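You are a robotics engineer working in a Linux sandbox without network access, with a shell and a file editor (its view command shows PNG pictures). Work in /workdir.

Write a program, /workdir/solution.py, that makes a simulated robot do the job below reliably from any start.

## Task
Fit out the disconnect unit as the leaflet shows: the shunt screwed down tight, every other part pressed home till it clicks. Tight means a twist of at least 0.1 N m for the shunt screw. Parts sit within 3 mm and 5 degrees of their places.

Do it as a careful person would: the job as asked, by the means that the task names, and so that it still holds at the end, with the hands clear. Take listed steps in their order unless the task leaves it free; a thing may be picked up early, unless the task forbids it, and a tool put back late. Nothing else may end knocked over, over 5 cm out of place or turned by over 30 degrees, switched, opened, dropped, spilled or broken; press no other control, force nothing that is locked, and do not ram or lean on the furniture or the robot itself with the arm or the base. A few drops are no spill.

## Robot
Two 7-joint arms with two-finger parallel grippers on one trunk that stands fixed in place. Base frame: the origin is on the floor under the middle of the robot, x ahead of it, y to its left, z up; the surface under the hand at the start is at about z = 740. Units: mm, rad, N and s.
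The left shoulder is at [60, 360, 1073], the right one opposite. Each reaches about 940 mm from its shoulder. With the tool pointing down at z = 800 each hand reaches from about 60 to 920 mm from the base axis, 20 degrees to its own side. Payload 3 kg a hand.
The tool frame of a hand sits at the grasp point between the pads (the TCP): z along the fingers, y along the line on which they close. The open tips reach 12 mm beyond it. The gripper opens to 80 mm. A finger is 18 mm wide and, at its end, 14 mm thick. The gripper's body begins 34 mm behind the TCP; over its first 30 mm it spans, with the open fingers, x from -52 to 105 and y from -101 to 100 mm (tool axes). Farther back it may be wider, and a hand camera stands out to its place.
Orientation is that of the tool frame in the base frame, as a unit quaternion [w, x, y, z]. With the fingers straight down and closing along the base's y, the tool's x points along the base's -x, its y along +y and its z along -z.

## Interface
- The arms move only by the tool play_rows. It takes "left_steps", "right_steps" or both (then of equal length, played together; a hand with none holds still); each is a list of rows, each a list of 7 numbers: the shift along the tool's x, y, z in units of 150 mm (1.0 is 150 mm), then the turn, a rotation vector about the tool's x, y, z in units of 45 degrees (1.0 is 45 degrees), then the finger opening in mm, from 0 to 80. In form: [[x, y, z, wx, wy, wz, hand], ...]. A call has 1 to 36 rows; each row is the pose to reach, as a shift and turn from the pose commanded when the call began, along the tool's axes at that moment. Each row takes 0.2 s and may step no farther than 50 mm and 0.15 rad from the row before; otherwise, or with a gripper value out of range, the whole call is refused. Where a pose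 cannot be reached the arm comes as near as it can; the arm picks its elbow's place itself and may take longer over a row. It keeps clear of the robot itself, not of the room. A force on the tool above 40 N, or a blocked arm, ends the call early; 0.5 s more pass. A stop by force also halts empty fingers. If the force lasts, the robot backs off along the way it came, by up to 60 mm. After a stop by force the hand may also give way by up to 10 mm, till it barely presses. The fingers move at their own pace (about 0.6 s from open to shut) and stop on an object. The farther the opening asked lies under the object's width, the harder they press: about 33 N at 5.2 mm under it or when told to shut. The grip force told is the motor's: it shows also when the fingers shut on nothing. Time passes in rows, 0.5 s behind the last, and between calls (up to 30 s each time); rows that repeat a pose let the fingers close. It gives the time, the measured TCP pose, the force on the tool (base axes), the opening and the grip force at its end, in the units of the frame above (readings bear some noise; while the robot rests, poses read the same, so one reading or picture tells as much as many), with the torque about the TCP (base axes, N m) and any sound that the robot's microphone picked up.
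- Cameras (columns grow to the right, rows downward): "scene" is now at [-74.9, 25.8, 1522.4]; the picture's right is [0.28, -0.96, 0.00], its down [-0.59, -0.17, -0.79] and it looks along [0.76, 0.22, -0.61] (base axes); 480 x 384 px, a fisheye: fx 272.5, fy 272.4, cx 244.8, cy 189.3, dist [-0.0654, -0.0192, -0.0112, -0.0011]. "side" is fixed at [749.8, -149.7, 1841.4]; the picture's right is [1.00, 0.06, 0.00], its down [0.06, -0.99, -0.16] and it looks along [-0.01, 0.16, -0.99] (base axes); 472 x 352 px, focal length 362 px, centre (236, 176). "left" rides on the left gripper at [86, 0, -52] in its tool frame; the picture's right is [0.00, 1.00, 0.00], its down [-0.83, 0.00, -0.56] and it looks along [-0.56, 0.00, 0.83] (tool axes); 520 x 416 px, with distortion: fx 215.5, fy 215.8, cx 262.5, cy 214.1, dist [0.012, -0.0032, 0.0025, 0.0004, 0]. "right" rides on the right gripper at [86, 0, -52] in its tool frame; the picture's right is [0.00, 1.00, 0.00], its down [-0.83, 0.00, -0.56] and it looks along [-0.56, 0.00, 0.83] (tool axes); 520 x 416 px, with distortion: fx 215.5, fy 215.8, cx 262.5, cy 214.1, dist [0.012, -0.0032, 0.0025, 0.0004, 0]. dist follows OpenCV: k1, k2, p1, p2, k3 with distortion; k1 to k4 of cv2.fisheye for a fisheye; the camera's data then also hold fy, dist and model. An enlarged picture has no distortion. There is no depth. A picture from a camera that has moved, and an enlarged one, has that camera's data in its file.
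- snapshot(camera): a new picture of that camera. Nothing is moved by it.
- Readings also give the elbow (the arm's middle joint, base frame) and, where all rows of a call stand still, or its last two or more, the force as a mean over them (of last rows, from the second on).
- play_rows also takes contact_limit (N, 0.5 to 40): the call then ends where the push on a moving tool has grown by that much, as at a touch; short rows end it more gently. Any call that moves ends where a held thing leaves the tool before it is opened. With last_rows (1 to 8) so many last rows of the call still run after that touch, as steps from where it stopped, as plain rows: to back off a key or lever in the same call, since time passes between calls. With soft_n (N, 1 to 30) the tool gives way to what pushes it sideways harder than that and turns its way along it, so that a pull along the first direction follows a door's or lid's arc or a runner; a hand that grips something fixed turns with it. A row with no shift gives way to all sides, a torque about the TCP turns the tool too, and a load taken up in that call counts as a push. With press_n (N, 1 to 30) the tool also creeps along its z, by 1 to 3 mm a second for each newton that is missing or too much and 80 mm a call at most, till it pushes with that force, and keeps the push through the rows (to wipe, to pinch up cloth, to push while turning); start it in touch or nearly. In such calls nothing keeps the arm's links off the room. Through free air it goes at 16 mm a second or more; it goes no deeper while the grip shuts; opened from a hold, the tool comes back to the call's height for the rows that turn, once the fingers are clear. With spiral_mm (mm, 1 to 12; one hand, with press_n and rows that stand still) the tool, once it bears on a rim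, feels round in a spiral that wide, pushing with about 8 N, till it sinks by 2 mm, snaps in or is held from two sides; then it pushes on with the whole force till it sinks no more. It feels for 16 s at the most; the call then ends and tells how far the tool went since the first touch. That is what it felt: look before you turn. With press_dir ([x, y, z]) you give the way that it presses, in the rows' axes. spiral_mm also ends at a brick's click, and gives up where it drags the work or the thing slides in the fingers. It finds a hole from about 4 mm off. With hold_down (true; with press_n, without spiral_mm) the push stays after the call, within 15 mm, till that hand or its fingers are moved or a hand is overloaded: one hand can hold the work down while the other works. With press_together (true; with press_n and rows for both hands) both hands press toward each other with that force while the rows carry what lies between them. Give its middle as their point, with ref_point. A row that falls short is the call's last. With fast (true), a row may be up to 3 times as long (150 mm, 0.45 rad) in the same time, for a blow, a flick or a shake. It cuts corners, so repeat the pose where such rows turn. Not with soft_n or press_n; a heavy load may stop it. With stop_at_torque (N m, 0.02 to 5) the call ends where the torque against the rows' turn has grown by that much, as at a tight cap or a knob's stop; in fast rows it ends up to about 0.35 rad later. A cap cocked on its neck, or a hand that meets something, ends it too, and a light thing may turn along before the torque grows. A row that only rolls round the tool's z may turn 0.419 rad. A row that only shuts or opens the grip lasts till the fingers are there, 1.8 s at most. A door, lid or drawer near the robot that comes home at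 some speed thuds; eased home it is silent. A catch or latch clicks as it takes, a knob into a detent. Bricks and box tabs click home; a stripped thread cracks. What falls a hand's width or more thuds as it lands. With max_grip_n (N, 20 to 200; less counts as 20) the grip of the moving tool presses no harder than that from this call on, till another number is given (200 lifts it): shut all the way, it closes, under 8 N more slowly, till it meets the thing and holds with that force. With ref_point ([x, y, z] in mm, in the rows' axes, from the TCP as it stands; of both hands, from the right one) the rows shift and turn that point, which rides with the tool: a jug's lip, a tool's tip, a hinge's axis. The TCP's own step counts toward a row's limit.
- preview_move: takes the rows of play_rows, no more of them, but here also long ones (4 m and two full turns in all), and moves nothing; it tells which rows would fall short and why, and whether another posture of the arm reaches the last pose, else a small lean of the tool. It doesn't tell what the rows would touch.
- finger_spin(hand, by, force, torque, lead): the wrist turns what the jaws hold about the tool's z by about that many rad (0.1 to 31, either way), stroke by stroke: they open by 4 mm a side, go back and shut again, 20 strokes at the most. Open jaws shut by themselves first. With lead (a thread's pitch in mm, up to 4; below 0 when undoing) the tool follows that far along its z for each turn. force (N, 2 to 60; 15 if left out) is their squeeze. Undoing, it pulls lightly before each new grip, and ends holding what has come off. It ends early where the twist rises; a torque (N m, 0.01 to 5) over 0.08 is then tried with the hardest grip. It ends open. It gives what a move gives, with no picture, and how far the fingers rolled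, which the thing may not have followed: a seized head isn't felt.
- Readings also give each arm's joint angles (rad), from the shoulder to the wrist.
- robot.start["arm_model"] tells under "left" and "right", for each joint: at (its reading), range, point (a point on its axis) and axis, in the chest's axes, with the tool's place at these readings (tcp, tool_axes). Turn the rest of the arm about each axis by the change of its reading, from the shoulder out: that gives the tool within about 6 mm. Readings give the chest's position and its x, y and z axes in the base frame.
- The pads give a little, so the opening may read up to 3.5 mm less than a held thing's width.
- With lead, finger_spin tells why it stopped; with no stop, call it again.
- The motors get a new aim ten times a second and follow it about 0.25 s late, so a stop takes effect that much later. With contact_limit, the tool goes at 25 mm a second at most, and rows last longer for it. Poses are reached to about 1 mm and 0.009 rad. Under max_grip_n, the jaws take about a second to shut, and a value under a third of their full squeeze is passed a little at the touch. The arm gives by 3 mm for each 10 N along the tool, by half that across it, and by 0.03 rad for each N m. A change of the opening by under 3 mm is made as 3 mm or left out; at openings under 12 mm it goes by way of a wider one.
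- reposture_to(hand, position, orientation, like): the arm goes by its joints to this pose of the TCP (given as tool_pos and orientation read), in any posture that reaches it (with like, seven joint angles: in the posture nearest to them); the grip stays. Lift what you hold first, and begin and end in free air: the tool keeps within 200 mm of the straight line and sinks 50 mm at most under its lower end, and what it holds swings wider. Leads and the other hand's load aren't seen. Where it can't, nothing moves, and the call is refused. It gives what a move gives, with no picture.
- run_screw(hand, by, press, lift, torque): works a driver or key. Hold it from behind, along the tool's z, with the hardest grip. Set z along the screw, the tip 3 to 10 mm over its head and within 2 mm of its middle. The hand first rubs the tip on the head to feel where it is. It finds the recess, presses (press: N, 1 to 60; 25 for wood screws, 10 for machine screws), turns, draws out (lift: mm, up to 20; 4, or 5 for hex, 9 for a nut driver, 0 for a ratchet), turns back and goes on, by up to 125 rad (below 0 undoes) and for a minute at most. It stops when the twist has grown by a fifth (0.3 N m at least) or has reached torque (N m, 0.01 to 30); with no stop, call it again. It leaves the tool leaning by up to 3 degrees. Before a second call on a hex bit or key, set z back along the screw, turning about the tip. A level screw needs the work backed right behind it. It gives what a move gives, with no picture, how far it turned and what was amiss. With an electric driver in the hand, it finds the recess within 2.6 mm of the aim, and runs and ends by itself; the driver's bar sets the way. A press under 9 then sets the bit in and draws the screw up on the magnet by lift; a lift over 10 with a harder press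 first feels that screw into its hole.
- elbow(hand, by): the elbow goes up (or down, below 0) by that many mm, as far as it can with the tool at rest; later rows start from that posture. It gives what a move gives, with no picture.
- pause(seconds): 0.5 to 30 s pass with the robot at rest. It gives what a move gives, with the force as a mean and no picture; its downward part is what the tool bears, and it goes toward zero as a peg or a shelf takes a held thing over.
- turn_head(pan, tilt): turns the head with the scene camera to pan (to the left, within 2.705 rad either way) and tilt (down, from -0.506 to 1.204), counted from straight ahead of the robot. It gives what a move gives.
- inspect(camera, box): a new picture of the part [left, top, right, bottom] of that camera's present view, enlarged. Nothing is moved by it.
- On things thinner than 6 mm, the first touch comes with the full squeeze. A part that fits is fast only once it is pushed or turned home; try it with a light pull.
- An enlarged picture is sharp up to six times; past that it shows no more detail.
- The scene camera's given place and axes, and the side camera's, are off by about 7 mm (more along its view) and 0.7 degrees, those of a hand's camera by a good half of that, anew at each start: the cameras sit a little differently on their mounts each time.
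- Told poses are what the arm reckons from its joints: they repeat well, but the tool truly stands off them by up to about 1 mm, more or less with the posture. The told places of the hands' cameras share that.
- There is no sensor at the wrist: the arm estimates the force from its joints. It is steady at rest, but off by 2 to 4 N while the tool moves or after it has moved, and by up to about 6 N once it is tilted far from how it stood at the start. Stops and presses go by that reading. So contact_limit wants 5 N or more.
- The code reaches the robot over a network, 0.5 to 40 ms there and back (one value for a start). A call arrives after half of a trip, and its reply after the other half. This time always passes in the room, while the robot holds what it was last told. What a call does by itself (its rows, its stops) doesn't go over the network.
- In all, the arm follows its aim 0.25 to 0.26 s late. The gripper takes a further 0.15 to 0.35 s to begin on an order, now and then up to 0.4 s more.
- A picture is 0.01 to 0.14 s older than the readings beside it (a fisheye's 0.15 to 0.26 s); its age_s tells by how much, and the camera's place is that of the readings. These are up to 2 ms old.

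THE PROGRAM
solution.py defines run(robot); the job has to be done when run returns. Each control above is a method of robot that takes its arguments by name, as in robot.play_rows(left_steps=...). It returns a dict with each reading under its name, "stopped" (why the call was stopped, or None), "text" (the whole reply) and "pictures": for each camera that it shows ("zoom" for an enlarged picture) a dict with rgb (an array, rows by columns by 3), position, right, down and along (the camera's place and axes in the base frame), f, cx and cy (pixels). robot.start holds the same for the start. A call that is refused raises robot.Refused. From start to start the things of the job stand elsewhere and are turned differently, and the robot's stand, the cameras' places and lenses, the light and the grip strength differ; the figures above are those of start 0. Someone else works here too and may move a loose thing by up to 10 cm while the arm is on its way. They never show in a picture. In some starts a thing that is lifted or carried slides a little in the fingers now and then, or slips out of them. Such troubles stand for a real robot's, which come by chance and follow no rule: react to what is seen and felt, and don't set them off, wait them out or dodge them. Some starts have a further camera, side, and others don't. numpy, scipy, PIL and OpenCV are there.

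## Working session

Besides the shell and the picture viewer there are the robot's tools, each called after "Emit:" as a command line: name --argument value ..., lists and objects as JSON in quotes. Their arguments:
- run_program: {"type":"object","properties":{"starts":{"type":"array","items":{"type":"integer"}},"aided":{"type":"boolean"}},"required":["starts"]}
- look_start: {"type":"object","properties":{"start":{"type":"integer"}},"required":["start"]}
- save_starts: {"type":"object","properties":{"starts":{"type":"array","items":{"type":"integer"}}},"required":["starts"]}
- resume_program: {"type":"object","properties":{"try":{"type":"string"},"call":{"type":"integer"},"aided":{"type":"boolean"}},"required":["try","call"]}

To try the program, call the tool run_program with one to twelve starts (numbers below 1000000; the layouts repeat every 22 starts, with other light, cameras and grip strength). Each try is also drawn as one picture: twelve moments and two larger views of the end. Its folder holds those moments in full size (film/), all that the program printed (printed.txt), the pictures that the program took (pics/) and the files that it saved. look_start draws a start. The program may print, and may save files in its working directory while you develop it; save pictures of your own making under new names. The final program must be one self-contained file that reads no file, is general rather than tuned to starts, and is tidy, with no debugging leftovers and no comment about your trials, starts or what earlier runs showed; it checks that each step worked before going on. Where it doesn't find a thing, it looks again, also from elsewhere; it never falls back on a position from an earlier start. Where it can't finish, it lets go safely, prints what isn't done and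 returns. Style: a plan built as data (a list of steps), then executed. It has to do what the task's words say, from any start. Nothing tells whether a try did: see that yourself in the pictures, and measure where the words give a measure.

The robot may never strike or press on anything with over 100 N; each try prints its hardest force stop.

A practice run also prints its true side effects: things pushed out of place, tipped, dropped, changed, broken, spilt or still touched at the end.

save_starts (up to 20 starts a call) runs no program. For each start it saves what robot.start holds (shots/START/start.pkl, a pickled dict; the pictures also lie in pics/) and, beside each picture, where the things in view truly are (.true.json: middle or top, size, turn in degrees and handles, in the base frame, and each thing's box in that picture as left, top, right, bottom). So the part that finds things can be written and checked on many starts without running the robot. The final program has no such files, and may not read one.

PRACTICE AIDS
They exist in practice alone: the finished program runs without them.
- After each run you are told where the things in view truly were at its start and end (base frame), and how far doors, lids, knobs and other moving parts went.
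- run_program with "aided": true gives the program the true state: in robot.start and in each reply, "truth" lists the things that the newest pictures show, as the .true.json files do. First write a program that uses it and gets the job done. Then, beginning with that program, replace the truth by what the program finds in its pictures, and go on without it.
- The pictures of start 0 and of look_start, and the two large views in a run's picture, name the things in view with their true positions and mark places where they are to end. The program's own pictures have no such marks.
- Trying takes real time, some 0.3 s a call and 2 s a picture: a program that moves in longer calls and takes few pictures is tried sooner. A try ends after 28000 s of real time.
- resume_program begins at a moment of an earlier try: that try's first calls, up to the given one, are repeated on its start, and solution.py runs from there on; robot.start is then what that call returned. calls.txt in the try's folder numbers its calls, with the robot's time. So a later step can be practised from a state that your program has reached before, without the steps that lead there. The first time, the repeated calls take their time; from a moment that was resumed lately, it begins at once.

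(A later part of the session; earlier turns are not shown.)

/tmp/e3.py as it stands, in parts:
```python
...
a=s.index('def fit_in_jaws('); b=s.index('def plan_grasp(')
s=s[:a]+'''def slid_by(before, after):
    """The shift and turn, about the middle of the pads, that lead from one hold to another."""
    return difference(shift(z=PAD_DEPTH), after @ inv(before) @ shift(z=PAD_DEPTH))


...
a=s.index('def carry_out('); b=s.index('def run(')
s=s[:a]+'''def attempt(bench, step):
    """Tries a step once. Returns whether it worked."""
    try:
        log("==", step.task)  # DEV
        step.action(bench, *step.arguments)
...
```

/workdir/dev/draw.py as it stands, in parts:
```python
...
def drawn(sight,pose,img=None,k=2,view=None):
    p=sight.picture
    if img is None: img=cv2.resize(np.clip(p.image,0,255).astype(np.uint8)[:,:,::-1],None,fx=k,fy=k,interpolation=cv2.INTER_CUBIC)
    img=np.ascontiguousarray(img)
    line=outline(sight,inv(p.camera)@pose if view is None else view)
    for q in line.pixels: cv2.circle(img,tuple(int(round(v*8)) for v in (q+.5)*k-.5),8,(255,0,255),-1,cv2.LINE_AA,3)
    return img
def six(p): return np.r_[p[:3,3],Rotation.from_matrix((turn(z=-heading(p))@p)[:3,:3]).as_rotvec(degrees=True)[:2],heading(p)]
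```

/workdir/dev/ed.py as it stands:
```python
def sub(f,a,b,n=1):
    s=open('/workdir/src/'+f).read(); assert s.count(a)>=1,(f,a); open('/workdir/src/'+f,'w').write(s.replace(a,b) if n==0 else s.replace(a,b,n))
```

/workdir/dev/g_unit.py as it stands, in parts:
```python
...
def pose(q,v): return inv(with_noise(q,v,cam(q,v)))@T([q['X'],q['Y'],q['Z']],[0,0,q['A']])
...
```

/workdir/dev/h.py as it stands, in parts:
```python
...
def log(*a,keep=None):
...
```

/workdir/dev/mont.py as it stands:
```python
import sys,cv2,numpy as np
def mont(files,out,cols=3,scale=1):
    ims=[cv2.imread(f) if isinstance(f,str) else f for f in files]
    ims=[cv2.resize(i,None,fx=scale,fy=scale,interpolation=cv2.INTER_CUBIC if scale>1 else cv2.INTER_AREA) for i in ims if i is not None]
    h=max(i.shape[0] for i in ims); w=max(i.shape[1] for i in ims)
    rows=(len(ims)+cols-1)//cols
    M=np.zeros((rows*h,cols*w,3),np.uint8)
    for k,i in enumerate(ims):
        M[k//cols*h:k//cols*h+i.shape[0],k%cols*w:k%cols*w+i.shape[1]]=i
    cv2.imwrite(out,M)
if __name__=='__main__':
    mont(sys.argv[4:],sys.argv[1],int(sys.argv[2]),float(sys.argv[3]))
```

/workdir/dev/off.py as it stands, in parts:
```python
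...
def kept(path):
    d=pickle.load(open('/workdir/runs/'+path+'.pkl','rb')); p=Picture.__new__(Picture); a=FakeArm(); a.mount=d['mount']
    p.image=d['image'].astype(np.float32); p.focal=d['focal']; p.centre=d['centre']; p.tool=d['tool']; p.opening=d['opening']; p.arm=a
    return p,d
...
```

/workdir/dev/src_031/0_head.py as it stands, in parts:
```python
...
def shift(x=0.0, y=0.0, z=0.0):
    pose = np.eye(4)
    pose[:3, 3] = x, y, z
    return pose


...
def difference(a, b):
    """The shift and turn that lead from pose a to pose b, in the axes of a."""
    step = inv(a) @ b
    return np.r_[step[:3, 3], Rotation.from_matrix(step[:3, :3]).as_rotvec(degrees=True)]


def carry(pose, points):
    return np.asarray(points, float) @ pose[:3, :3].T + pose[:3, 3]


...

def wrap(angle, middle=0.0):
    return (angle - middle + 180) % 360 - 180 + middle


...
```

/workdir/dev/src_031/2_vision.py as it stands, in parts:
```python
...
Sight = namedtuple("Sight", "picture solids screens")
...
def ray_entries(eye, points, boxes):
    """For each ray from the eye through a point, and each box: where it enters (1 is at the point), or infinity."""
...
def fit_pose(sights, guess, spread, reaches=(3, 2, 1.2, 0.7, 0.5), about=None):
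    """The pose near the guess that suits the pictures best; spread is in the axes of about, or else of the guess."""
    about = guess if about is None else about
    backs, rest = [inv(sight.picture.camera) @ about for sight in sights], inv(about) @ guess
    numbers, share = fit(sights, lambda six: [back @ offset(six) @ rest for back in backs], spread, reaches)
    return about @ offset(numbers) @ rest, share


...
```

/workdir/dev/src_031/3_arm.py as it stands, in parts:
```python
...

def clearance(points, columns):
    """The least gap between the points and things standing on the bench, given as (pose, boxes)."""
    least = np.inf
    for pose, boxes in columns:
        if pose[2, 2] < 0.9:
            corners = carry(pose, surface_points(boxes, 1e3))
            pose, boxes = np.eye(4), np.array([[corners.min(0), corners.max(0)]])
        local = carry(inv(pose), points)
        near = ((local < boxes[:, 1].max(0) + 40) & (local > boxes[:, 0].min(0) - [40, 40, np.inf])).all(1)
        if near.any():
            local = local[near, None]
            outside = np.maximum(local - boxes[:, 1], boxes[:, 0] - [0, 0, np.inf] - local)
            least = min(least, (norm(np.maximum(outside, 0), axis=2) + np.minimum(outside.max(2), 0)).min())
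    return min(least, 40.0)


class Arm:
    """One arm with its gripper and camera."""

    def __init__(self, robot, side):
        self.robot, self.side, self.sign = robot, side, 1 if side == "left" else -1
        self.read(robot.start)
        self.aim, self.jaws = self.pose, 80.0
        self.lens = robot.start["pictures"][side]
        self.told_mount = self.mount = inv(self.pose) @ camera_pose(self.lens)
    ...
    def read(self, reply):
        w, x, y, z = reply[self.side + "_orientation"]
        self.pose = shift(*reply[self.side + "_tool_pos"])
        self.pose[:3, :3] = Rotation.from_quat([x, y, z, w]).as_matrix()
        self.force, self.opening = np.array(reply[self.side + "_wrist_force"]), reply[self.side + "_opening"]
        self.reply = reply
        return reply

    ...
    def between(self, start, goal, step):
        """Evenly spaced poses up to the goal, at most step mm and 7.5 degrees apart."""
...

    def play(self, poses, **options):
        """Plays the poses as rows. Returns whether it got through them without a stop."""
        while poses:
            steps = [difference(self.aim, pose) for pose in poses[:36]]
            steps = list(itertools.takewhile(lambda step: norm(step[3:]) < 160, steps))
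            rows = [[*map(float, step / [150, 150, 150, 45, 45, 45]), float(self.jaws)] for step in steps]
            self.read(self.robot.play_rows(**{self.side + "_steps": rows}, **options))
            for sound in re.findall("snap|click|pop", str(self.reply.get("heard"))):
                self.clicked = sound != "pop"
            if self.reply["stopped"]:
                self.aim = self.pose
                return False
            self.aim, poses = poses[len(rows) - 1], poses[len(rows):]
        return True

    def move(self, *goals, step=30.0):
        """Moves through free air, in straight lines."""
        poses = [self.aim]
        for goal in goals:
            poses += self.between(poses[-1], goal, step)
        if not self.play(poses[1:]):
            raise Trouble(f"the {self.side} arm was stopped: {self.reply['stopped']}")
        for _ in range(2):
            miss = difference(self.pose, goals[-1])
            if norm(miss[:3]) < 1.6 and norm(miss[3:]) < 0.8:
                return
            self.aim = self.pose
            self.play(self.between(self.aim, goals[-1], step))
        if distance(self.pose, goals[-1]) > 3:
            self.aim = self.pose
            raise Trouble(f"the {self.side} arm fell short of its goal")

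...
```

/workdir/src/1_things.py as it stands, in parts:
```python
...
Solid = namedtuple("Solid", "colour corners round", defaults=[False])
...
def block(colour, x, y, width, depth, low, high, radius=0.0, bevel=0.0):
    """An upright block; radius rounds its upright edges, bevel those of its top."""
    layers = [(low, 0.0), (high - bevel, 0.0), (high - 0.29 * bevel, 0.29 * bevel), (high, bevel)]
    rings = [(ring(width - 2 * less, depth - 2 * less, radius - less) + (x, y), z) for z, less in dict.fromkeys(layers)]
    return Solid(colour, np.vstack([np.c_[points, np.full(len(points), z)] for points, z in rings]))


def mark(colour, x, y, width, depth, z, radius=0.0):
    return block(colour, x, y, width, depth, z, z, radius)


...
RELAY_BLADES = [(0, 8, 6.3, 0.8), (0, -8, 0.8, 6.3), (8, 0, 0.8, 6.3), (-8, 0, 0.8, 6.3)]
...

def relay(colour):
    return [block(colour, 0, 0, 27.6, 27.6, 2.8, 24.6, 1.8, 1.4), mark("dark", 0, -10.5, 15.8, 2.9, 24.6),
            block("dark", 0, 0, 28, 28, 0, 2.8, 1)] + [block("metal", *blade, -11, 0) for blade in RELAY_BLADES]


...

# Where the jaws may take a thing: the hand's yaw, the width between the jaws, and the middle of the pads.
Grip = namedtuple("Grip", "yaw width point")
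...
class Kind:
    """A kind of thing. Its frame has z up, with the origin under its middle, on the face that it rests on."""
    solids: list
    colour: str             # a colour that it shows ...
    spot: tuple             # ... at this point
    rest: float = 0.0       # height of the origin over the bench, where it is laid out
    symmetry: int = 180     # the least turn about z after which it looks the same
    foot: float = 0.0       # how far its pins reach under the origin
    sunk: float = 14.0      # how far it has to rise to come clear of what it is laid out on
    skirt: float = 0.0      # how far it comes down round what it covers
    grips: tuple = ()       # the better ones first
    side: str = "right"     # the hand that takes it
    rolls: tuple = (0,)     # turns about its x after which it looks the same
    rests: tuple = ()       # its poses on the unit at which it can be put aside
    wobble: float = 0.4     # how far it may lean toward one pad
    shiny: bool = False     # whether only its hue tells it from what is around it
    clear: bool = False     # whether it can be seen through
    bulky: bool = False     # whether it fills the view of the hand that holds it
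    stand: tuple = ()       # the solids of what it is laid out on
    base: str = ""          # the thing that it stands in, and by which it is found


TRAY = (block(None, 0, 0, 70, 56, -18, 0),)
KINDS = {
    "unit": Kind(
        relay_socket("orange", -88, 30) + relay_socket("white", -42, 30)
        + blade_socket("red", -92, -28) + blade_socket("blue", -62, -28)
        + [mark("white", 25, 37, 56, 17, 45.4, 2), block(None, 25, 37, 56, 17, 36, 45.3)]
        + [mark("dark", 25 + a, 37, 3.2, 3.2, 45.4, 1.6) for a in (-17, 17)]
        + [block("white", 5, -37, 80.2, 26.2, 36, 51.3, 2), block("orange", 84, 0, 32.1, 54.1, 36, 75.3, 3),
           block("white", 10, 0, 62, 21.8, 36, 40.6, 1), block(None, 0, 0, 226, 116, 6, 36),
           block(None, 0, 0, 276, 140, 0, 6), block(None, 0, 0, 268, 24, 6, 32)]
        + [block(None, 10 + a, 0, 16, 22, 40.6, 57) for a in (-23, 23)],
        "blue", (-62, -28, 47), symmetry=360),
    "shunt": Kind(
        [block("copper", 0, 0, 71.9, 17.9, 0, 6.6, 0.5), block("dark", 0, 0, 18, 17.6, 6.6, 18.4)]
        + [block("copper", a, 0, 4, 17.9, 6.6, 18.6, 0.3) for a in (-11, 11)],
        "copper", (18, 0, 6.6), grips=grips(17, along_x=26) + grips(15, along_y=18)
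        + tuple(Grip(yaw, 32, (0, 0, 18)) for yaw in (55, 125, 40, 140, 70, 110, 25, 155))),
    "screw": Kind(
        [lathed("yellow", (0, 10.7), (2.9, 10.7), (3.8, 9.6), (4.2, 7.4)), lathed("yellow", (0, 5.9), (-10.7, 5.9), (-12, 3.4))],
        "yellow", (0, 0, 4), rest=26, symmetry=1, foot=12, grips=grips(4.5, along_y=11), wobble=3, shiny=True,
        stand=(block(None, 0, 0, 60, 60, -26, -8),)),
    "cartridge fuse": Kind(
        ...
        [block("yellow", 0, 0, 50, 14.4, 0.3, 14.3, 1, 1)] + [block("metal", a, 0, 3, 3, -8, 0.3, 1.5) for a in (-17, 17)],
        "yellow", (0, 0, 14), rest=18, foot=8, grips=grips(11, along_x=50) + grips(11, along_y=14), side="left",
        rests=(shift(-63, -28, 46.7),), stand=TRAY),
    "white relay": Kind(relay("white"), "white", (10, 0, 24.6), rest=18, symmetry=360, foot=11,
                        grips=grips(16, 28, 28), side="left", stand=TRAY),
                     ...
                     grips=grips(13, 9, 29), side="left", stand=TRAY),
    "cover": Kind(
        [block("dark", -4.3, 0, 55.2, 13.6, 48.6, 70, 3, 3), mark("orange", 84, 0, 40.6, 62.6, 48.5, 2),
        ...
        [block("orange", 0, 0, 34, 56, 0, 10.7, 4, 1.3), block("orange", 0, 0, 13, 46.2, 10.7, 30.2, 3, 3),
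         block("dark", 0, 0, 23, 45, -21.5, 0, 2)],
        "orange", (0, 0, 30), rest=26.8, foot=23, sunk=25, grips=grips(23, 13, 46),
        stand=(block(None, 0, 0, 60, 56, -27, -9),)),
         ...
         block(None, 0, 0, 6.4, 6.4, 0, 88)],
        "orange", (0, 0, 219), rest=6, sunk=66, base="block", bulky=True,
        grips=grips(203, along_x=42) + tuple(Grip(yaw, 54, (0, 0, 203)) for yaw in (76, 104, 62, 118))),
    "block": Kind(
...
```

```bash
cd /workdir && cat src/6_driver.py src/7_plan.py; cat dev/h.py dev/snap.py dev/off.py dev/t6.py dev/rs.sh dev/tr.sh dev/draw.py dev/ed.py
```

```text
# ---------------------------------------------------------------- the driver

# The driver's pose while it passes from hand to hand: its way bar points ahead, clear of the left hand.
MEETING = shift(650, -100, BENCH_TOP + 85) @ turn(z=-90)
FROM_ASIDE = shift(z=130) @ pointing(0, -90) @ shift(z=-PAD_DEPTH)  # the left hand's grip there, in the driver's frame
FROM_BEHIND = shift(z=198 + PAD_DEPTH) @ pointing(0, 0)             # the right hand's working grip


def hand_over(bench, giver, taker, grip):
    """The taker grips the driver, with its tool at grip in the driver's frame; the giver lets go and draws back."""
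    look_in_hand(bench, giver)
    guess, taker.jaws = giver.pose @ giver.hold, 72.0
    taker.move(guess @ grip @ shift(z=-45))
    sight = bench.sight(bench.close_look(taker, "driver", guess), "driver")
    sight.screens.append((giver.pose, hand_boxes(giver.opening)))
    seen, share = fit_pose([sight], guess, [2, 2, 2, 1, 1, 1], (5, 3, 2, 1.2, 0.7), about=giver.pose)
    log("meeting", taker.side, difference(guess, seen), round(share, 2), keep=(sight, seen))  # DEV
    if share < 0.6:
        raise Trouble(f"the driver is not seen in the {giver.side} hand")
    taker.move(seen @ grip @ shift(z=-35), step=12)
    if not taker.feel_to(seen @ grip, 12):
        taker.move(taker.aim @ shift(z=-35), step=12)
        raise Trouble(f"something is in the {taker.side} hand's way to the driver")
    taker.set_jaws(0)
    taker.held, taker.hold, giver.held = "driver", squared(inv(taker.pose) @ seen), None
    giver.set_jaws(72)
    giver.move(giver.aim @ shift(z=-45), step=15)


def regrip_driver(bench, grip):
    """The right hand gets a new grip on the driver while the left one holds it from the side."""
    right, left = bench.arms["right"], bench.arms["left"]

    def handiest(pose, tool):
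        """The half turn of the driver at which the right hand's fingers point ahead, or else its camera is to the right."""
        return max((turn(), turn(z=180)), key=lambda half: (pose @ half @ tool)[[0, 0, 1], [2, 0, 0]] @ (8, 1, -1))

    if right.held:
        meeting = MEETING @ handiest(MEETING, inv(right.hold))
        bench.travel(right, meeting @ inv(right.hold))
        left.jaws = 72.0
        bench.travel(left, shift(y=250) @ MEETING @ FROM_ASIDE)
        hand_over(bench, right, left, inv(meeting) @ MEETING @ FROM_ASIDE)
    grip = handiest(left.pose @ left.hold, grip) @ grip
    right.move(raised(right.aim, 60), raised(left.pose @ left.hold @ grip @ shift(z=-45), 60))
    hand_over(bench, left, right, grip)
    bench.park(left)
    look_in_hand(bench, right)


def take_driver(bench):
    """Gets the driver into a hand, unless one holds it already. Returns that arm."""
    arm = bench.holder("driver") or pick(bench, "driver", None)
    look_in_hand(bench, arm)
    return arm


def tighten(bench, name, seat):
    """Runs a screw down till the driver's clutch clicks."""
    if take_driver(bench).hold[2, 2] > -0.999:
        regrip_driver(bench, FROM_BEHIND)
    arm = bench.use("right")

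    def tip_at(place, height, ahead=0):
        return shift(*carry(place, (0, 0, height)) + (ahead, 0, 0)) @ turn(z=180 - heading(inv(arm.hold))) @ inv(arm.hold)

    for ahead in (0, 2, -2):
        bench.travel(arm, tip_at(bench.poses["unit"] @ seat, 28))
        look_in_hand(bench, arm)
        place = measure_unit(bench, arm) @ seat
        arm.settle(tip_at(place, 9, ahead))
        arm.read(bench.robot.run_screw(hand=arm.side, by=80, press=12, lift=4, torque=1))
        arm.aim, outcome, sunk = arm.pose, arm.reply["stopped"], -height_over(arm, place)
        log("screwed", outcome, (arm.pose @ arm.hold - place)[:3, 3])  # DEV
        arm.move(raised(arm.aim, 30), step=10)
        if "twist" in str(outcome) and sunk > 1:
            return bench.note(name, bench.poses["unit"] @ raised(seat, -5))
    raise Trouble(f"the {name} is not down tight ({outcome})")


def return_driver(bench):
    """Stands the driver in its block again."""
    kind, arm = KINDS["driver"], bench.arms["right"]

    def homes():
        return [raised(bench.locate("block"), kind.rest) @ turn(z=angle) for angle in (0, 14, -14, 28, -28)]

    if take_driver(bench) is not arm or place_for(bench, arm, homes()[:1]) is None:
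        grasps = (bench.choose_grasp(arm, "driver", home, grips=kind.grips[:1]) for home in homes())
        grasp = min(filter(None, grasps), key=lambda grasp: grasp.cost, default=None)
        if grasp is None:
            raise Trouble("the block is out of reach")
        regrip_driver(bench, inv(grasp.hold))
    bench.use(arm.side)
    for nearer in (110, 0):
        place = place_for(bench, arm, homes())
        if place is None:
            raise Trouble("the block is out of reach")
        bench.travel(arm, shift(x=-nearer, z=kind.sunk + 25) @ place @ inv(arm.hold))
        look_in_hand(bench, arm)
        if nearer and not bench.look_again(arm, "block"):
            raise Trouble("the block is not where it was")
    arm.settle(raised(place @ inv(arm.hold), kind.sunk + 3))
    sink(arm, place, kind.sunk)
    let_go(bench, arm, place)
# ---------------------------------------------------------------- the job

def survey(bench, side, names):
    """Finds the things on one side of the bench, and calibrates that hand's camera."""
    bench.find(bench.use(side), names)
    bench.locate("driver")
    bench.locate("unit")
    bench.calibrate(bench.use(side))


ROUNDS = 3
Step = namedtuple("Step", "task action arguments")
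SCREW_SEATS = shift(31, -37, 59), shift(-21, -37, 59)     # like all seats, in the unit's frame
PLAN = [
    Step("look over the right side", survey,
         ("right", ["unit", "block", "shunt", "cartridge fuse", "service plug", "screw 1", "screw 2"])),
    Step("look over the left side", survey,
         ("left", ["cover", "resistor", "white relay", "orange relay", "blue fuse", "red fuse"])),
    Step("lay the shunt in its nest", lay_in, ("shunt", shift(5, -37, 47.8), 3.6)),
    Step("stand the first screw in the shunt", lay_in, ("screw 1", SCREW_SEATS[0], 7)),
    Step("stand the second screw in the shunt", lay_in, ("screw 2", SCREW_SEATS[1], 7)),
    Step("tighten the first screw", tighten, ("screw 1", SCREW_SEATS[0])),
    Step("tighten the second screw", tighten, ("screw 2", SCREW_SEATS[1])),
    Step("put the driver back", return_driver, ()),
    Step("press the resistor home", press_home, ("resistor", shift(25, 37, 46.2))),
    Step("press the cartridge fuse home", press_home, ("cartridge fuse", shift(10, 0, 52.7))),
    Step("press the white relay home", press_home, ("white relay", shift(-42, 30, 49))),
    Step("press the orange relay home", press_home, ("orange relay", shift(-88, 30, 49))),
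    Step("press the blue fuse home", press_home, ("blue fuse", shift(-62, -28, 48))),
    Step("press the red fuse home", press_home, ("red fuse", shift(-92, -28, 48))),
    Step("press the cover home", press_home, ("cover", shift(0, 0, 30))),
    Step("press the service plug home", press_home, ("service plug", shift(84, 0, 82))),
]


def back_off(bench):
    """After trouble: notes what has left the jaws, and raises the hands from what they touch."""
    for arm in bench.arms.values():
        arm.aim = arm.pose
        arm.play([arm.aim] * 3)
        if arm.opening < 3:
            arm.held = None
        if bench.gap(arm, arm.pose, bench.columns()) < 20:
            arm.play(arm.between(arm.aim, raised(arm.aim, 35), 6))


def empty_hands(bench):
    """Puts what is still held back where it belongs."""
    if bench.holder("driver"):
        return_driver(bench)
    for arm in bench.arms.values():
        if arm.held:
            put_aside(bench, bench.use(arm.side))


def clear_hands(bench):
    """Sets down by feel whatever could not be put back, and takes both hands away from the work."""
    for arm in bench.arms.values():
        if arm.held:
            set_down(bench, bench.use(arm.side))
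    for arm in bench.arms.values():
        bench.park(arm)


PUT_BACK = Step("put back what is held", empty_hands, ())
WITHDRAW = Step("take the hands away", clear_hands, ())


def attempt(bench, step):
    """Tries a step once. Returns whether it worked."""
    try:
        log("==", step.task)  # DEV
        step.action(bench, *step.arguments)
        return True
    except (Trouble, bench.robot.Refused) as trouble:
        print(f"{step.task}: {trouble}")
        on_trouble(bench)  # DEV
        with contextlib.suppress(bench.robot.Refused):
            back_off(bench)
        return False


def carry_out(bench, step):
    """Tries a step in rounds of two attempts; each round ends with empty hands. Returns whether it worked."""
    for _ in range(ROUNDS):
        if attempt(bench, step) or attempt(bench, step):
            return True
        attempt(bench, PUT_BACK)
    return False


def run(robot):
    robot = spy(robot, False)  # DEV
    bench = Bench(robot)
    for number, step in enumerate(PLAN):
        if not carry_out(bench, step):
            print("Not done:", "; ".join(step.task for step in PLAN[number:]))
            break
        save_state(bench, str(number))  # DEV
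    else:
        print("The unit is fitted out.")
    if not carry_out(bench, WITHDRAW):
        print("Not done:", WITHDRAW.task)


import pickle, time, os, re
np.set_printoptions(precision=2,suppress=True,linewidth=170)
class Spy:
    def __init__(s,r): s.r=r; s.start=r.start; s.Refused=r.Refused; s.n=0; s.t=0; s.verbose=False; s.last=None
    def __getattr__(s,k):
        f=getattr(s.r,k)
        def g(**kw):
            r=f(**kw); s.n+=1; s.t=r.get('time_s',s.t); s.last=r
            if k not in('inspect','snapshot','preview_move'):
                side=kw.get('hand') or ('left' if 'left_steps' in kw else 'right')
                o={a:(np.round(b,2).tolist() if a=='press_dir' else b) for a,b in kw.items() if not a.endswith('_steps') and a!='hand'}
                extra=' / '.join(l for l in r['text'].split('\n') if l.strip() and not re.match(r'(left|right)_|time_s|chest|head pan|\w+ joints allow',l))
                line=f"  [{s.n}] {s.t} {k} {side[0]} {o if o else ''} p{r[side+'_tool_pos']} F{r[side+'_wrist_force']} o{r[side+'_opening']} g{r[side+'_grip_force']} {extra}"
                open('trace.txt','a').write(line+'\n')
                if s.verbose and (o or r['stopped'] or 'sound' in r['text']): print(line)
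            return r
        return g
SPY=None; KEPT=[0]
def log(*a,keep=None):
    t=' '.join(str(x) for x in a)
    if keep is not None:
        KEPT[0]+=1; n='k%03d'%KEPT[0]; t+=' '+n
        sight,pose=keep; cv2.imwrite(n+'.jpg',drawn(sight,pose,k=1.5))
        p=sight.picture
        pickle.dump(dict(image=np.clip(p.image+.5,0,255).astype(np.uint8),focal=p.focal,centre=p.centre,tool=p.tool,opening=p.opening,mount=p.arm.mount,side=p.arm.side,pose=pose,screens=sight.screens,what=t),open(n+'.pkl','wb'))
    open('trace.txt','a').write(t+'\n')
    if SPY is None or SPY.verbose: print(t)
def save_state(bench,tag):
    st={k:v for k,v in bench.__dict__.items() if k not in('robot','arms')}
    st['arms']={s:{k:v for k,v in a.__dict__.items() if k not in('robot',)} for s,a in bench.arms.items()}
    st['n']=SPY.n
    pickle.dump(st,open('state_%s.pkl'%tag,'wb')); log('STATE',tag,'call',SPY.n,'t',SPY.t)
def load_state(robot,path):
    st=pickle.load(open(path,'rb')); b=Bench.__new__(Bench); SPY.n=st.pop('n'); arms=st.pop('arms'); b.__dict__.update(st); b.robot=robot; b.arms={}
    for s,d in arms.items():
        a=Arm.__new__(Arm); a.__dict__.update(d); a.robot=robot; b.arms[s]=a
    return b
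def spy(robot,verbose=True):
    global SPY
    SPY=Spy(robot); SPY.verbose=verbose; return SPY


def snap(arm,name,points=None,margin=10):
    p=arm.look(points,margin); cv2.imwrite(name+'.png',np.clip(p.image,0,255).astype(np.uint8)[:,:,::-1])
    pickle.dump(dict(image=np.clip(p.image+.5,0,255).astype(np.uint8),focal=p.focal,centre=p.centre,tool=p.tool,opening=p.opening,mount=arm.mount,side=arm.side,pose=p.tool@arm.hold if arm.held else None),open(name+'.pkl','wb'))

def truth(r,*keys):
    out=[]
    for t in r.get('truth',[]) if isinstance(r.get('truth'),list) else r.get('truth',{}).get('things',[]):
        if any(k in t['name'] for k in keys): out.append({k:v for k,v in t.items() if k not in('box','size','handles')})
    return out

NT=[0]
def on_trouble(bench):
    import traceback,sys
    NT[0]+=1; e=sys.exc_info()[1]
    log('TROUBLE',NT[0],e,'at',[f.name for f in traceback.extract_tb(e.__traceback__)][1:],'call',SPY.n)
    save_state(bench,'t%d'%NT[0])
# offline helpers: loads the built source, fake arms, drawing
import sys,glob,pickle,time,json
sys.path.insert(0,'/workdir/dev')
from mont import mont
src=''.join(open(f).read() for f in sorted(glob.glob('/workdir/src/[0-9]*.py')))
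exec(compile(src,'solution','exec'),globals())
exec(open('/workdir/dev/draw.py').read(),globals())
class FakeArm: pass
def oldpic(name,arm):
    p=pickle.load(open('/workdir/runs/006_start1/'+name+'.pkl','rb')); arm.opening=p['open']; arm.pose=shift(*p['tp']); arm.pose[:3,:3]=p['tR']
    return Picture(p,arm)
def startarm(s,side):
    class R: pass
    r=R(); r.start=pickle.load(open(f'/workdir/shots/{s}/start.pkl','rb')); return Arm(r,side)
def gathered(s):
    d=pickle.load(open(glob.glob(f'/workdir/runs/0[01][09]_start{s}/data.pkl')[0],'rb'))
    class R: pass
    r=R(); r.start=d['start']; arms={x:Arm(r,x) for x in ('right','left')}; pics={}
    for a in arms.values(): a.told_mount[:3,3]=86,0,-52
    for n,p in d.items():
        if n!='start':
            a=arms['right' if n.startswith('right') else 'left']; a.opening=p['open']; a.pose=camera_pose(p)@inv(a.told_mount); pics[n]=Picture(p,a); pics[n].raw=p['rgb'][:,:,::-1]
    return arms,pics,d['start']
def kept(path):
    d=pickle.load(open('/workdir/runs/'+path+'.pkl','rb')); p=Picture.__new__(Picture); a=FakeArm(); a.mount=d['mount']
    p.image=d['image'].astype(np.float32); p.focal=d['focal']; p.centre=d['centre']; p.tool=d['tool']; p.opening=d['opening']; p.arm=a
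    return p,d
def log(*a,**k): pass
class Refused(Exception): pass
def state(path):
    st=pickle.load(open('/workdir/runs/'+path+'.pkl','rb')); b=Bench.__new__(Bench); st.pop('n'); arms=st.pop('arms'); b.__dict__.update(st); b.arms={}
    for s,d in arms.items():
        a=Arm.__new__(Arm); a.__dict__.update(d); b.arms[s]=a
    return b
def run(robot):
    robot=spy(robot,False); b=load_state(robot,'/workdir/runs/031_start202/state_1.pkl')
    for name in ['screw 1','service plug','resistor','orange relay','blue fuse','driver']:
        arm=pick(b,name,None); look_in_hand(b,arm)
        other=b.arms['left' if arm.side=='right' else 'right']
        if name=='driver':
            P=MEETING@turn(z=0); b.travel(arm,P@inv(arm.hold)); look_in_hand(b,arm)
            other.jaws=80.; b.travel(other,shift(650,150,900)@pointing(-90,-90)); other.move(shift(650,-10,870)@pointing(-90,-90))
            snap_other(other,arm,'driver_0',[[0,0,0],[0,0,130]])
            other.move(shift(650,30,930)@pointing(-90,-90)); snap_other(other,arm,'driver_1',[[0,0,0],[0,0,220]])
            break
        y0=-20*arm.sign*-1
        other.jaws=80.
        for k,yaw in enumerate((90,180)):
            b.travel(arm,shift(650,y0,1000)@pointing(-yaw*arm.sign,0)); look_in_hand(b,arm) if k==0 and not kind_of(name).shiny else None
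            if k==0: b.travel(other,shift(650,y0+200*other.sign,980)@pointing(-90*other.sign,-90))
            other.move(shift(650,y0+60*other.sign,975)@pointing(-90*other.sign,-90))
            snap_other(other,arm,name.replace(' ','')+'_%d'%k,np.vstack([s.corners for s in kind_of(name).solids]+[[[0,0,-kind_of(name).foot]]]))
            other.move(shift(650,y0+200*other.sign,980)@pointing(-90*other.sign,-90))
        b.park(other); put_aside(b,arm); save_state(b,name[:3])
def snap_other(other,arm,name,pts):
    pose=arm.pose@arm.hold
    p=other.look(carry(pose,pts),6); cv2.imwrite(name+'.png',np.clip(p.image,0,255).astype(np.uint8)[:,:,::-1])
    pickle.dump(dict(image=np.clip(p.image+.5,0,255).astype(np.uint8),focal=p.focal,centre=p.centre,tool=p.tool,opening=p.opening,mount=other.mount,side=other.side,pose=pose,screens=[(arm.pose,hand_boxes(arm.opening))],giver=arm.pose,gopen=arm.opening),open(name+'.pkl','wb'))
#!/bin/bash
# rs.sh RUNNUMBER: troubles, slides, drags, weak fits of each start
for r in /workdir/runs/$1_start*; do python3 - $r <<'PY'
import sys,re
r=sys.argv[1]; out=[]; step=''
for l in open(r+'/trace.txt'):
    if l.startswith('=='): step=l[3:].strip()
    m=re.match(r'in hand (.*?) \[(.*?)\] ([\d.]+) (k\d+)',l)
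    if m:
        v=[float(x) for x in m.group(2).split()]
        if max(abs(v[0]),abs(v[2]))>2.2 or abs(v[4])>6 or float(m.group(3))<.62: out.append('%s(%.1f,%.1f,%.0f|%s %s)'%(m.group(1),v[0],v[2],v[4],m.group(3),m.group(4)))
    m=re.match(r'measured (.*?) \[(.*?)\] ([\d.]+) (k\d+)',l)
    if m and float(m.group(3))<.66: out.append('meas %s %s %s'%(m.group(1),m.group(3),m.group(4)))
    if l.startswith('drag'): out.append('DRAG')
    if l.startswith('TROUBLE'): out.append('\n   '+re.sub(r'; the commanded.*one| at \[.*\]','',l.strip())[:150]+' <'+step[:28]+'>')
    if 'heard' in l and not re.search(r'heard: (snap|click)(, (snap|click))*\s*(/|$)',l): out.append('HEARD'+l.split('heard')[1][:40].strip()+l[:9])
print(r.split('_')[-1],' '.join(out)[:1100])
PY
done
#!/bin/bash
# tr.sh RUN PATTERN [N] [W] [all]: lines of the trace from the first match on (call lines only with all)
f=/workdir/runs/$1/trace.txt
ex="^  \[|^unit|^STATE|^spot"; [ -n "$5" ] && ex="^unit|^STATE|^spot"
awk -v p="$2" '$0~p{on=1} on' $f | grep -v -E "$ex" | sed -E 's/ +/ /g; s/\[ /[/g; s/play_rows //; s/stops so far[^/]*//; s/the force on the tool changed.*/touch/; s/; the commanded.*//' | cut -c1-${4:-140} | head -${3:-20}

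np.set_printoptions(precision=2,suppress=True,linewidth=170)
def drawn(sight,pose,img=None,k=2,view=None):
    p=sight.picture
    if img is None: img=cv2.resize(np.clip(p.image,0,255).astype(np.uint8)[:,:,::-1],None,fx=k,fy=k,interpolation=cv2.INTER_CUBIC)
    img=np.ascontiguousarray(img)
    line=outline(sight,inv(p.camera)@pose if view is None else view)
    for q in line.pixels: cv2.circle(img,tuple(int(round(v*8)) for v in (q+.5)*k-.5),8,(255,0,255),-1,cv2.LINE_AA,3)
    return img
def six(p): return np.r_[p[:3,3],Rotation.from_matrix((turn(z=-heading(p))@p)[:3,:3]).as_rotvec(degrees=True)[:2],heading(p)]
def sub(f,a,b,n=1):
    s=open('/workdir/src/'+f).read(); assert s.count(a)>=1,(f,a); open('/workdir/src/'+f,'w').write(s.replace(a,b) if n==0 else s.replace(a,b,n))
```

```bash
cd /workdir && cat > dev/o32.py <<'EOF'
exec(open('/workdir/dev/off.py').read())
ps=[kept('032_start202/serviceplug_%d'%k) for k in (0,1)]
def solids(v):
    return [block("orange", 0, 0, 34+v[0], 56+v[1], v[2], 10.7, 4, 1.3), block("orange", 0, 0, 13, 46.2, 10.7, 30.2, 3, 3), block("dark", 0, 0, 23+v[3], 45+v[4], -21.5+v[5], v[2], 2)]
from scipy.optimize import minimize
ims=[]
for p,d in ps:
    s=Sight(p,solids(np.zeros(6)),d['screens']); pose,sh=fit_pose([s],d['pose'],[2,2,2,1,1,1]); print(sh,difference(d['pose'],pose))
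    ims.append(drawn(s,d['pose'],k=1.6))
cv2.imwrite('/workdir/view/a.png',np.hstack(ims))
EOF
python3 dev/o32.py
```

```text
0.6924438266422739 [-0.15 -0.88  0.16 -0.05  1.56  0.2 ]
0.4467251192902872 [ 0.46 -0.67  1.1   0.73 -1.21  0.36]
```

View /workdir/view/a.png

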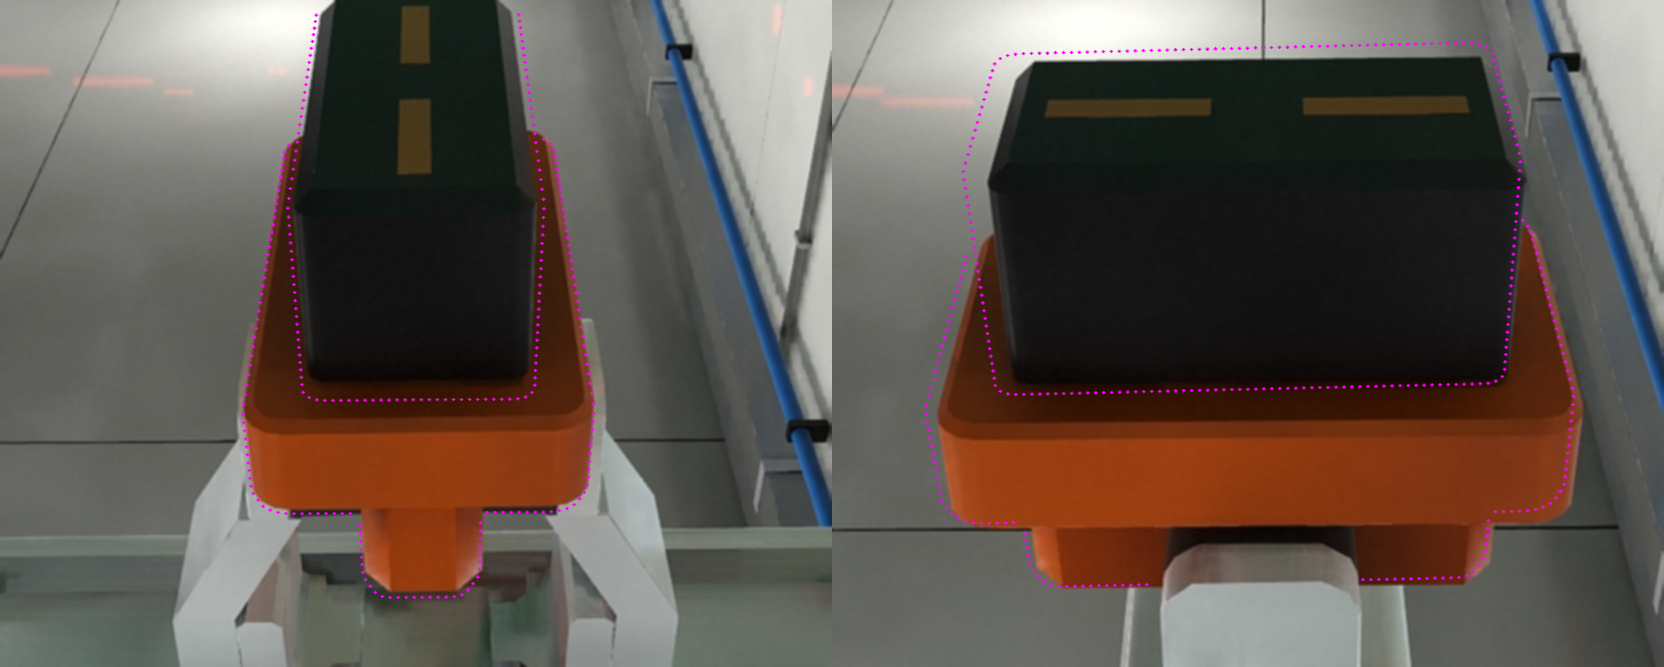

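```bash
cd /workdir && cat > dev/o32.py <<'EOF'
exec(open('/workdir/dev/off.py').read())
ps=[kept('032_start202/serviceplug_%d'%k) for k in (0,1)]
def flip(s): return Solid(s.colour,s.corners*[1,1,-1])
def solids(v):
    return [block("orange", 0, 0, 34, 56, v[0], 10.7, 4, 1.3), block("orange", 0, 0, 13, 46.2, 10.7, 30.2, 3, 3), flip(block("dark", 0, 0, v[1], v[2], -v[0], v[3], 1.6,v[4]))]
v=np.array([0,22,44,21.5,1.5])
def score(v,draw=False):
    t=0;ims=[]
    for p,d in ps:
        s=Sight(p,solids(v),d['screens']); pose,sh=fit_pose([s],d['pose'],[2,2,2,1,1,1]); t+=sh
        if draw: print(sh,difference(d['pose'],pose)); ims.append(drawn(s,pose,k=1.6))
    if draw: cv2.imwrite('/workdir/view/a.png',np.hstack(ims))
    return t
best=score(v)
for st in (.8,.4,.2):
  for it in range(3):
    for i in range(5):
        for sg in (1,-1):
            w=v.copy(); w[i]+=sg*st
            if w[4]>1.59 or w[4]<0: continue
            s=score(w)
            if s>best: best,v=s,w
print(v,best); score(v,True)
EOF
python3 dev/o32.py
```

```text
[-0.2 21.8 43.8 22.3  1.5] 1.7736148404090124
0.904470614350573 [-0.   -0.64 -0.07 -0.22  0.51 -0.05]
0.8691442260584394 [-0.38 -0.95  1.13 -0.71 -0.16  0.37]
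```

View /workdir/view/a.png

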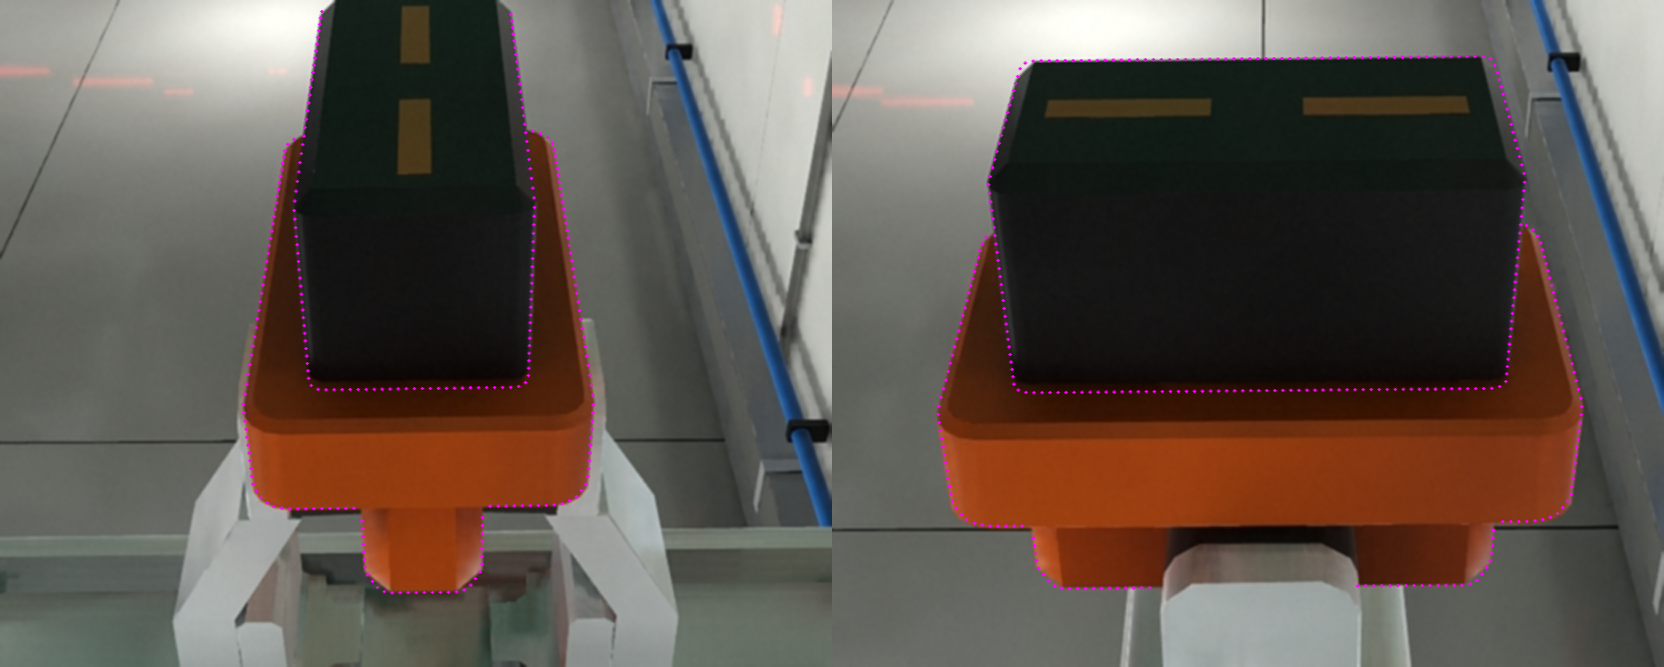

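```bash
cd /workdir && cat > /tmp/e1.py <<'EOF'
import sys; sys.path.insert(0,'/workdir/dev')
from ed import sub
f='1_things.py'
sub(f,'''block("dark", 0, 0, 23, 45, -21.5, 0, 2)],
        "orange", (0, 0, 30), rest=26.8, foot=23, sunk=25, grips=grips(23, 13, 46),''','''block("dark", 0, 0, 21.8, 43.8, -21.3, -0.8, 1.6)],
        "orange", (0, 0, 22), rest=26.8, foot=23, sunk=25, grips=grips(23, 13, 46), pinches=grips(-14, 22, 44),''')
sub(f,'''    grips: tuple = ()       # the better ones first
''','''    grips: tuple = ()       # where it is taken from above, the better ones first
    pinches: tuple = ()     # where it can be taken from any side, when it has fallen over or changes hands
''')
sub(f,'''        "copper", (18, 0, 6.6), grips=grips(17, along_x=26) + grips(15, along_y=18)
        + tuple(Grip(yaw, 32, (0, 0, 18)) for yaw in (55, 125, 40, 140, 70, 110, 25, 155))),''','''        "copper", (18, 0, 6.6), grips=grips(17, along_x=26) + grips(15, along_y=18)
        + tuple(Grip(yaw, 32, (0, 0, 18)) for yaw in (55, 125, 40, 140, 70, 110, 25, 155)),
        pinches=grips(3, along_y=18) + grips(17, along_x=26) + grips(3, along_x=72)),''')
sub(f,'''        "yellow", (0, 0, 4), rest=26, symmetry=1, foot=12, grips=grips(4.5, along_y=11), wobble=3, shiny=True,
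        stand=(block(None, 0, 0, 60, 60, -26, -8),)),''','''        "yellow", (0, 0, 3), rest=26, symmetry=1, foot=12, grips=grips(4.5, along_y=11), pinches=grips(-14, along_y=6),
        wobble=3, shiny=True, stand=(block(None, 0, 0, 60, 60, -26, -8),)),''')
sub(f,'''        "yellow", (0, 0, 14), rest=18, foot=8, grips=grips(11, along_x=50) + grips(11, along_y=14), side="left",
        rests=(shift(-63, -28, 46.7),), stand=TRAY),''','''        "yellow", (0, 0, 10), rest=18, foot=8, grips=grips(11, along_x=50) + grips(11, along_y=14),
        pinches=grips(5, 50, 14), side="left", rests=(shift(-63, -28, 46.7),), stand=TRAY),''')
s=open('/workdir/src/'+f).read()
a=s.index('    "white relay": Kind('); b=s.index('    "cover": Kind(')
s=s[:a]+'''    "white relay": relay("white"),
    "orange relay": relay("orange"),
    "blue fuse": blade_fuse("blue"),
    "red fuse": blade_fuse("red"),
'''+s[b:]
a=s.index('def relay(colour):'); b=s.index('# Where the jaws may take')
s=s[:a]+s[b:]
s=s.replace('''TRAY = (block(None, 0, 0, 70, 56, -18, 0),)
KINDS''','''TRAY = (block(None, 0, 0, 70, 56, -18, 0),)


def relay(colour):
    solids = [block(colour, 0, 0, 27.6, 27.6, 2.8, 24.6, 1.8, 1.4), mark("dark", 0, -10.5, 15.8, 2.9, 24.6),
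              block("dark", 0, 0, 28, 28, 0, 2.8, 1)] + [block("metal", *blade, -11, 0) for blade in RELAY_BLADES]
    return Kind(solids, colour, (0, 0, 17), rest=18, symmetry=360, foot=11, grips=grips(16, 28, 28),
                pinches=grips(4, 28, 28), side="left", stand=TRAY)


def blade_fuse(colour):
    solids = [block(colour, 0, 0, 9.2, 29.4, 16.2, 18.6, 0.7), block(colour, 0, 0, 8.4, 27, 0, 16.2, 1)]
    solids += [mark("white", 0, y, 1.4, 3.6, 18.6) for y in (10.2, -10.2)]
    solids += [block("metal", 0, y, 0.8, 8, -10, 0) for y in (7.3, -7.3)]
    return Kind(solids, colour, (0, 0, 13), rest=18, foot=10, grips=grips(13, 9, 29),
                pinches=grips(2, 8, 27), side="left", stand=TRAY)


KINDS''')
s=s.replace('''        "orange", (0, 0, 219), rest=6, sunk=66, base="block", bulky=True,
        grips=grips(203, along_x=42) + tuple(Grip(yaw, 54, (0, 0, 203)) for yaw in (76, 104, 62, 118))),''','''        "orange", (0, 0, 170), rest=6, symmetry=360, sunk=66, base="block", bulky=True,
        grips=grips(203, along_x=42) + tuple(Grip(yaw, 54, (0, 0, 203)) for yaw in (76, 104, 62, 118)),
        pinches=grips(130, along_y=42) + grips(150, along_x=42) + grips(195, 42, 42)),''')
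s=s.replace("spot: tuple             # ... at this point","spot: tuple             # ... in line with this point")
open('/workdir/src/'+f,'w').write(s)

f='3_arm.py'
s=open('/workdir/src/'+f).read()
a=s.index('def clearance('); b=s.index('class Arm:')
s=s[:a]+'''def box_gap(points, boxes):
    """The least gap between the points and the boxes, up to 40 mm; below zero where a point is inside one."""
    near = points[((points < boxes[:, 1].max(0) + 40) & (points > boxes[:, 0].min(0) - 40)).all(1), None]
    outside = np.maximum(near - boxes[:, 1], boxes[:, 0] - near)
    return (norm(np.maximum(outside, 0), axis=2) + np.minimum(outside.max(2), 0)).min(initial=40.0)


def clearance(points, columns):
    """The least gap between the points and things given as (pose, boxes). There is no room under upright ones."""
    return min(box_gap(carry(inv(pose), points), boxes - [[0, 0, 1000 * upright(pose)], [0, 0, 0]]) for pose, boxes in columns)


def ground(places, columns):
    """How high the things, given as (pose, boxes), reach at each of the places (n x 2)."""
    sky, floor = np.array([0, 0, 1e7]), np.c_[places, np.zeros(len(places))]
    entries = [ray_entries(carry(inv(pose), sky), carry(inv(pose), floor), boxes).min(1) for pose, boxes in columns]
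    return sky[2] * (1 - np.min(entries + [np.ones(len(places))], axis=0))


'''+s[b:]
s=s.replace('''    def play(self, poses, **options):
        """Plays the poses as rows. Returns whether it got through them without a stop."""
        while poses:
            steps = [difference(self.aim, pose) for pose in poses[:36]]
            steps = list(itertools.takewhile(lambda step: norm(step[3:]) < 160, steps))
            rows = [[*map(float, step / [150, 150, 150, 45, 45, 45]), float(self.jaws)] for step in steps]
''','''    def through(self, goals, step):
        """Evenly spaced poses along straight lines from one goal to the next."""
        return [pose for start, goal in zip([self.aim, *goals], goals) for pose in self.between(start, goal, step)]

    def row(self, pose):
        return [*map(float, difference(self.aim, pose) / [150, 150, 150, 45, 45, 45]), float(self.jaws)]

    def reaches(self, goals):
        """Whether the robot expects to get through the goals without falling short."""
        poses = self.through(goals, 30)
        rows = [self.row(pose) for pose in poses[::-1][::len(poses) // 36 + 1][::-1]]
        text = self.robot.preview_move(**{self.side + "_steps": rows})["text"]
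        log("preview", self.side, six(goals[-1]), text[:300])  # DEV
        return "short" not in text

    def play(self, poses, **options):
        """Plays the poses as rows. Returns whether it got through them without a stop."""
        while poses:
            rows = list(itertools.takewhile(lambda row: 45 * norm(row[3:6]) < 160, map(self.row, poses[:36])))
''')
s=s.replace('''        poses = [self.aim]
        for goal in goals:
            poses += self.between(poses[-1], goal, step)
        if not self.play(poses[1:]):
''','''        if not self.play(self.through(goals, step)):
''')
open('/workdir/src/'+f,'w').write(s)
sub('0_head.py','''def wrap(angle''','''def upright(pose):
    return pose[2, 2] > 0.9


def wrap(angle''')
EOF
python3 /tmp/e1.py; grep -h "is not between the jaws" runs/*/trace.txt | sed -E 's/TROUBLE [0-9]+ //; s/ at .*//' | sort | uniq -c; grep -H -i "left the\|slip" runs/0[23]*/trace.txt | cut -c1-260 | head -12
```

```text
runs/024_start4/trace.txt:  [126] 170.5 play_rows r  p[680.6, -281.0, 775.9] F[-0.1, -0.4, 1.7] o0.0 g28.9 stops so far: 2, the hardest at 40 N / stopped in row 6 (right hand): the held thing left the tool; the commanded pose is now the measured one
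runs/024_start4/trace.txt:TROUBLE 5 the right arm was stopped: stopped in row 6 (right hand): the held thing left the tool; the commanded pose is now the measured one at ['clear_hands', 'put_aside', 'travel', 'move'] call 126
runs/024_start8/trace.txt:  [105] 108.3 play_rows r  p[734.0, -54.9, 826.3] F[-0.6, 2.1, -1.1] o22.9 g0.1 stopped in row 3 (right hand): the held thing left the tool; the commanded pose is now the measured one
runs/024_start8/trace.txt:TROUBLE 1 the right arm was stopped: stopped in row 3 (right hand): the held thing left the tool; the commanded pose is now the measured one at ['lay_in', 'let_go', 'move'] call 105
runs/025_start106/trace.txt:  [64] 102.7 play_rows r  p[641.1, -341.5, 790.9] F[-0.3, -1.3, 0.9] o0.0 g23.9 stopped in row 3 (right hand): the held thing left the tool; the commanded pose is now the measured one
runs/025_start106/trace.txt:TROUBLE 1 the right arm was stopped: stopped in row 3 (right hand): the held thing left the tool; the commanded pose is now the measured one at ['lay_in', 'fetch', 'pick', 'move'] call 64
runs/030_start155/trace.txt:  [374] 616.4 play_rows r  p[699.1, -311.2, 819.7] F[1.0, 0.6, -0.1] o0.0 g29.5 stopped in row 5 (right hand): the held thing left the tool; the commanded pose is now the measured one
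runs/030_start155/trace.txt:TROUBLE 1 the right arm was stopped: stopped in row 5 (right hand): the held thing left the tool; the commanded pose is now the measured one at ['press_home', 'fetch', 'pick', 'move'] call 374
runs/031_start206/trace.txt:  [174] 314.4 play_rows l  p[707.7, 173.7, 818.7] F[0.9, -1.4, -2.1] o0.0 g22.6 stopped in row 2 (left hand): the held thing left the tool; the commanded pose is now the measured one
runs/031_start206/trace.txt:TROUBLE 1 the left arm was stopped: stopped in row 2 (left hand): the held thing left the tool; the commanded pose is now the measured one at ['press_home', 'fetch', 'pick', 'move'] call 174
runs/031_start207/trace.txt:  [224] 366.0 play_rows r  p[691.7, -74.8, 880.0] F[-1.8, -0.4, -0.6] o0.0 g29.9 heard: thud / stopped in row 4 (right hand): the held thing left the tool; the commanded pose is now the measured one
runs/031_start207/trace.txt:TROUBLE 1 the right arm was stopped: stopped in row 4 (right hand): the held thing left the tool; the commanded pose is now the measured one at ['press_home', 'fetch', 'bring', 'hover_over', 'travel', 'move'] call 224
```

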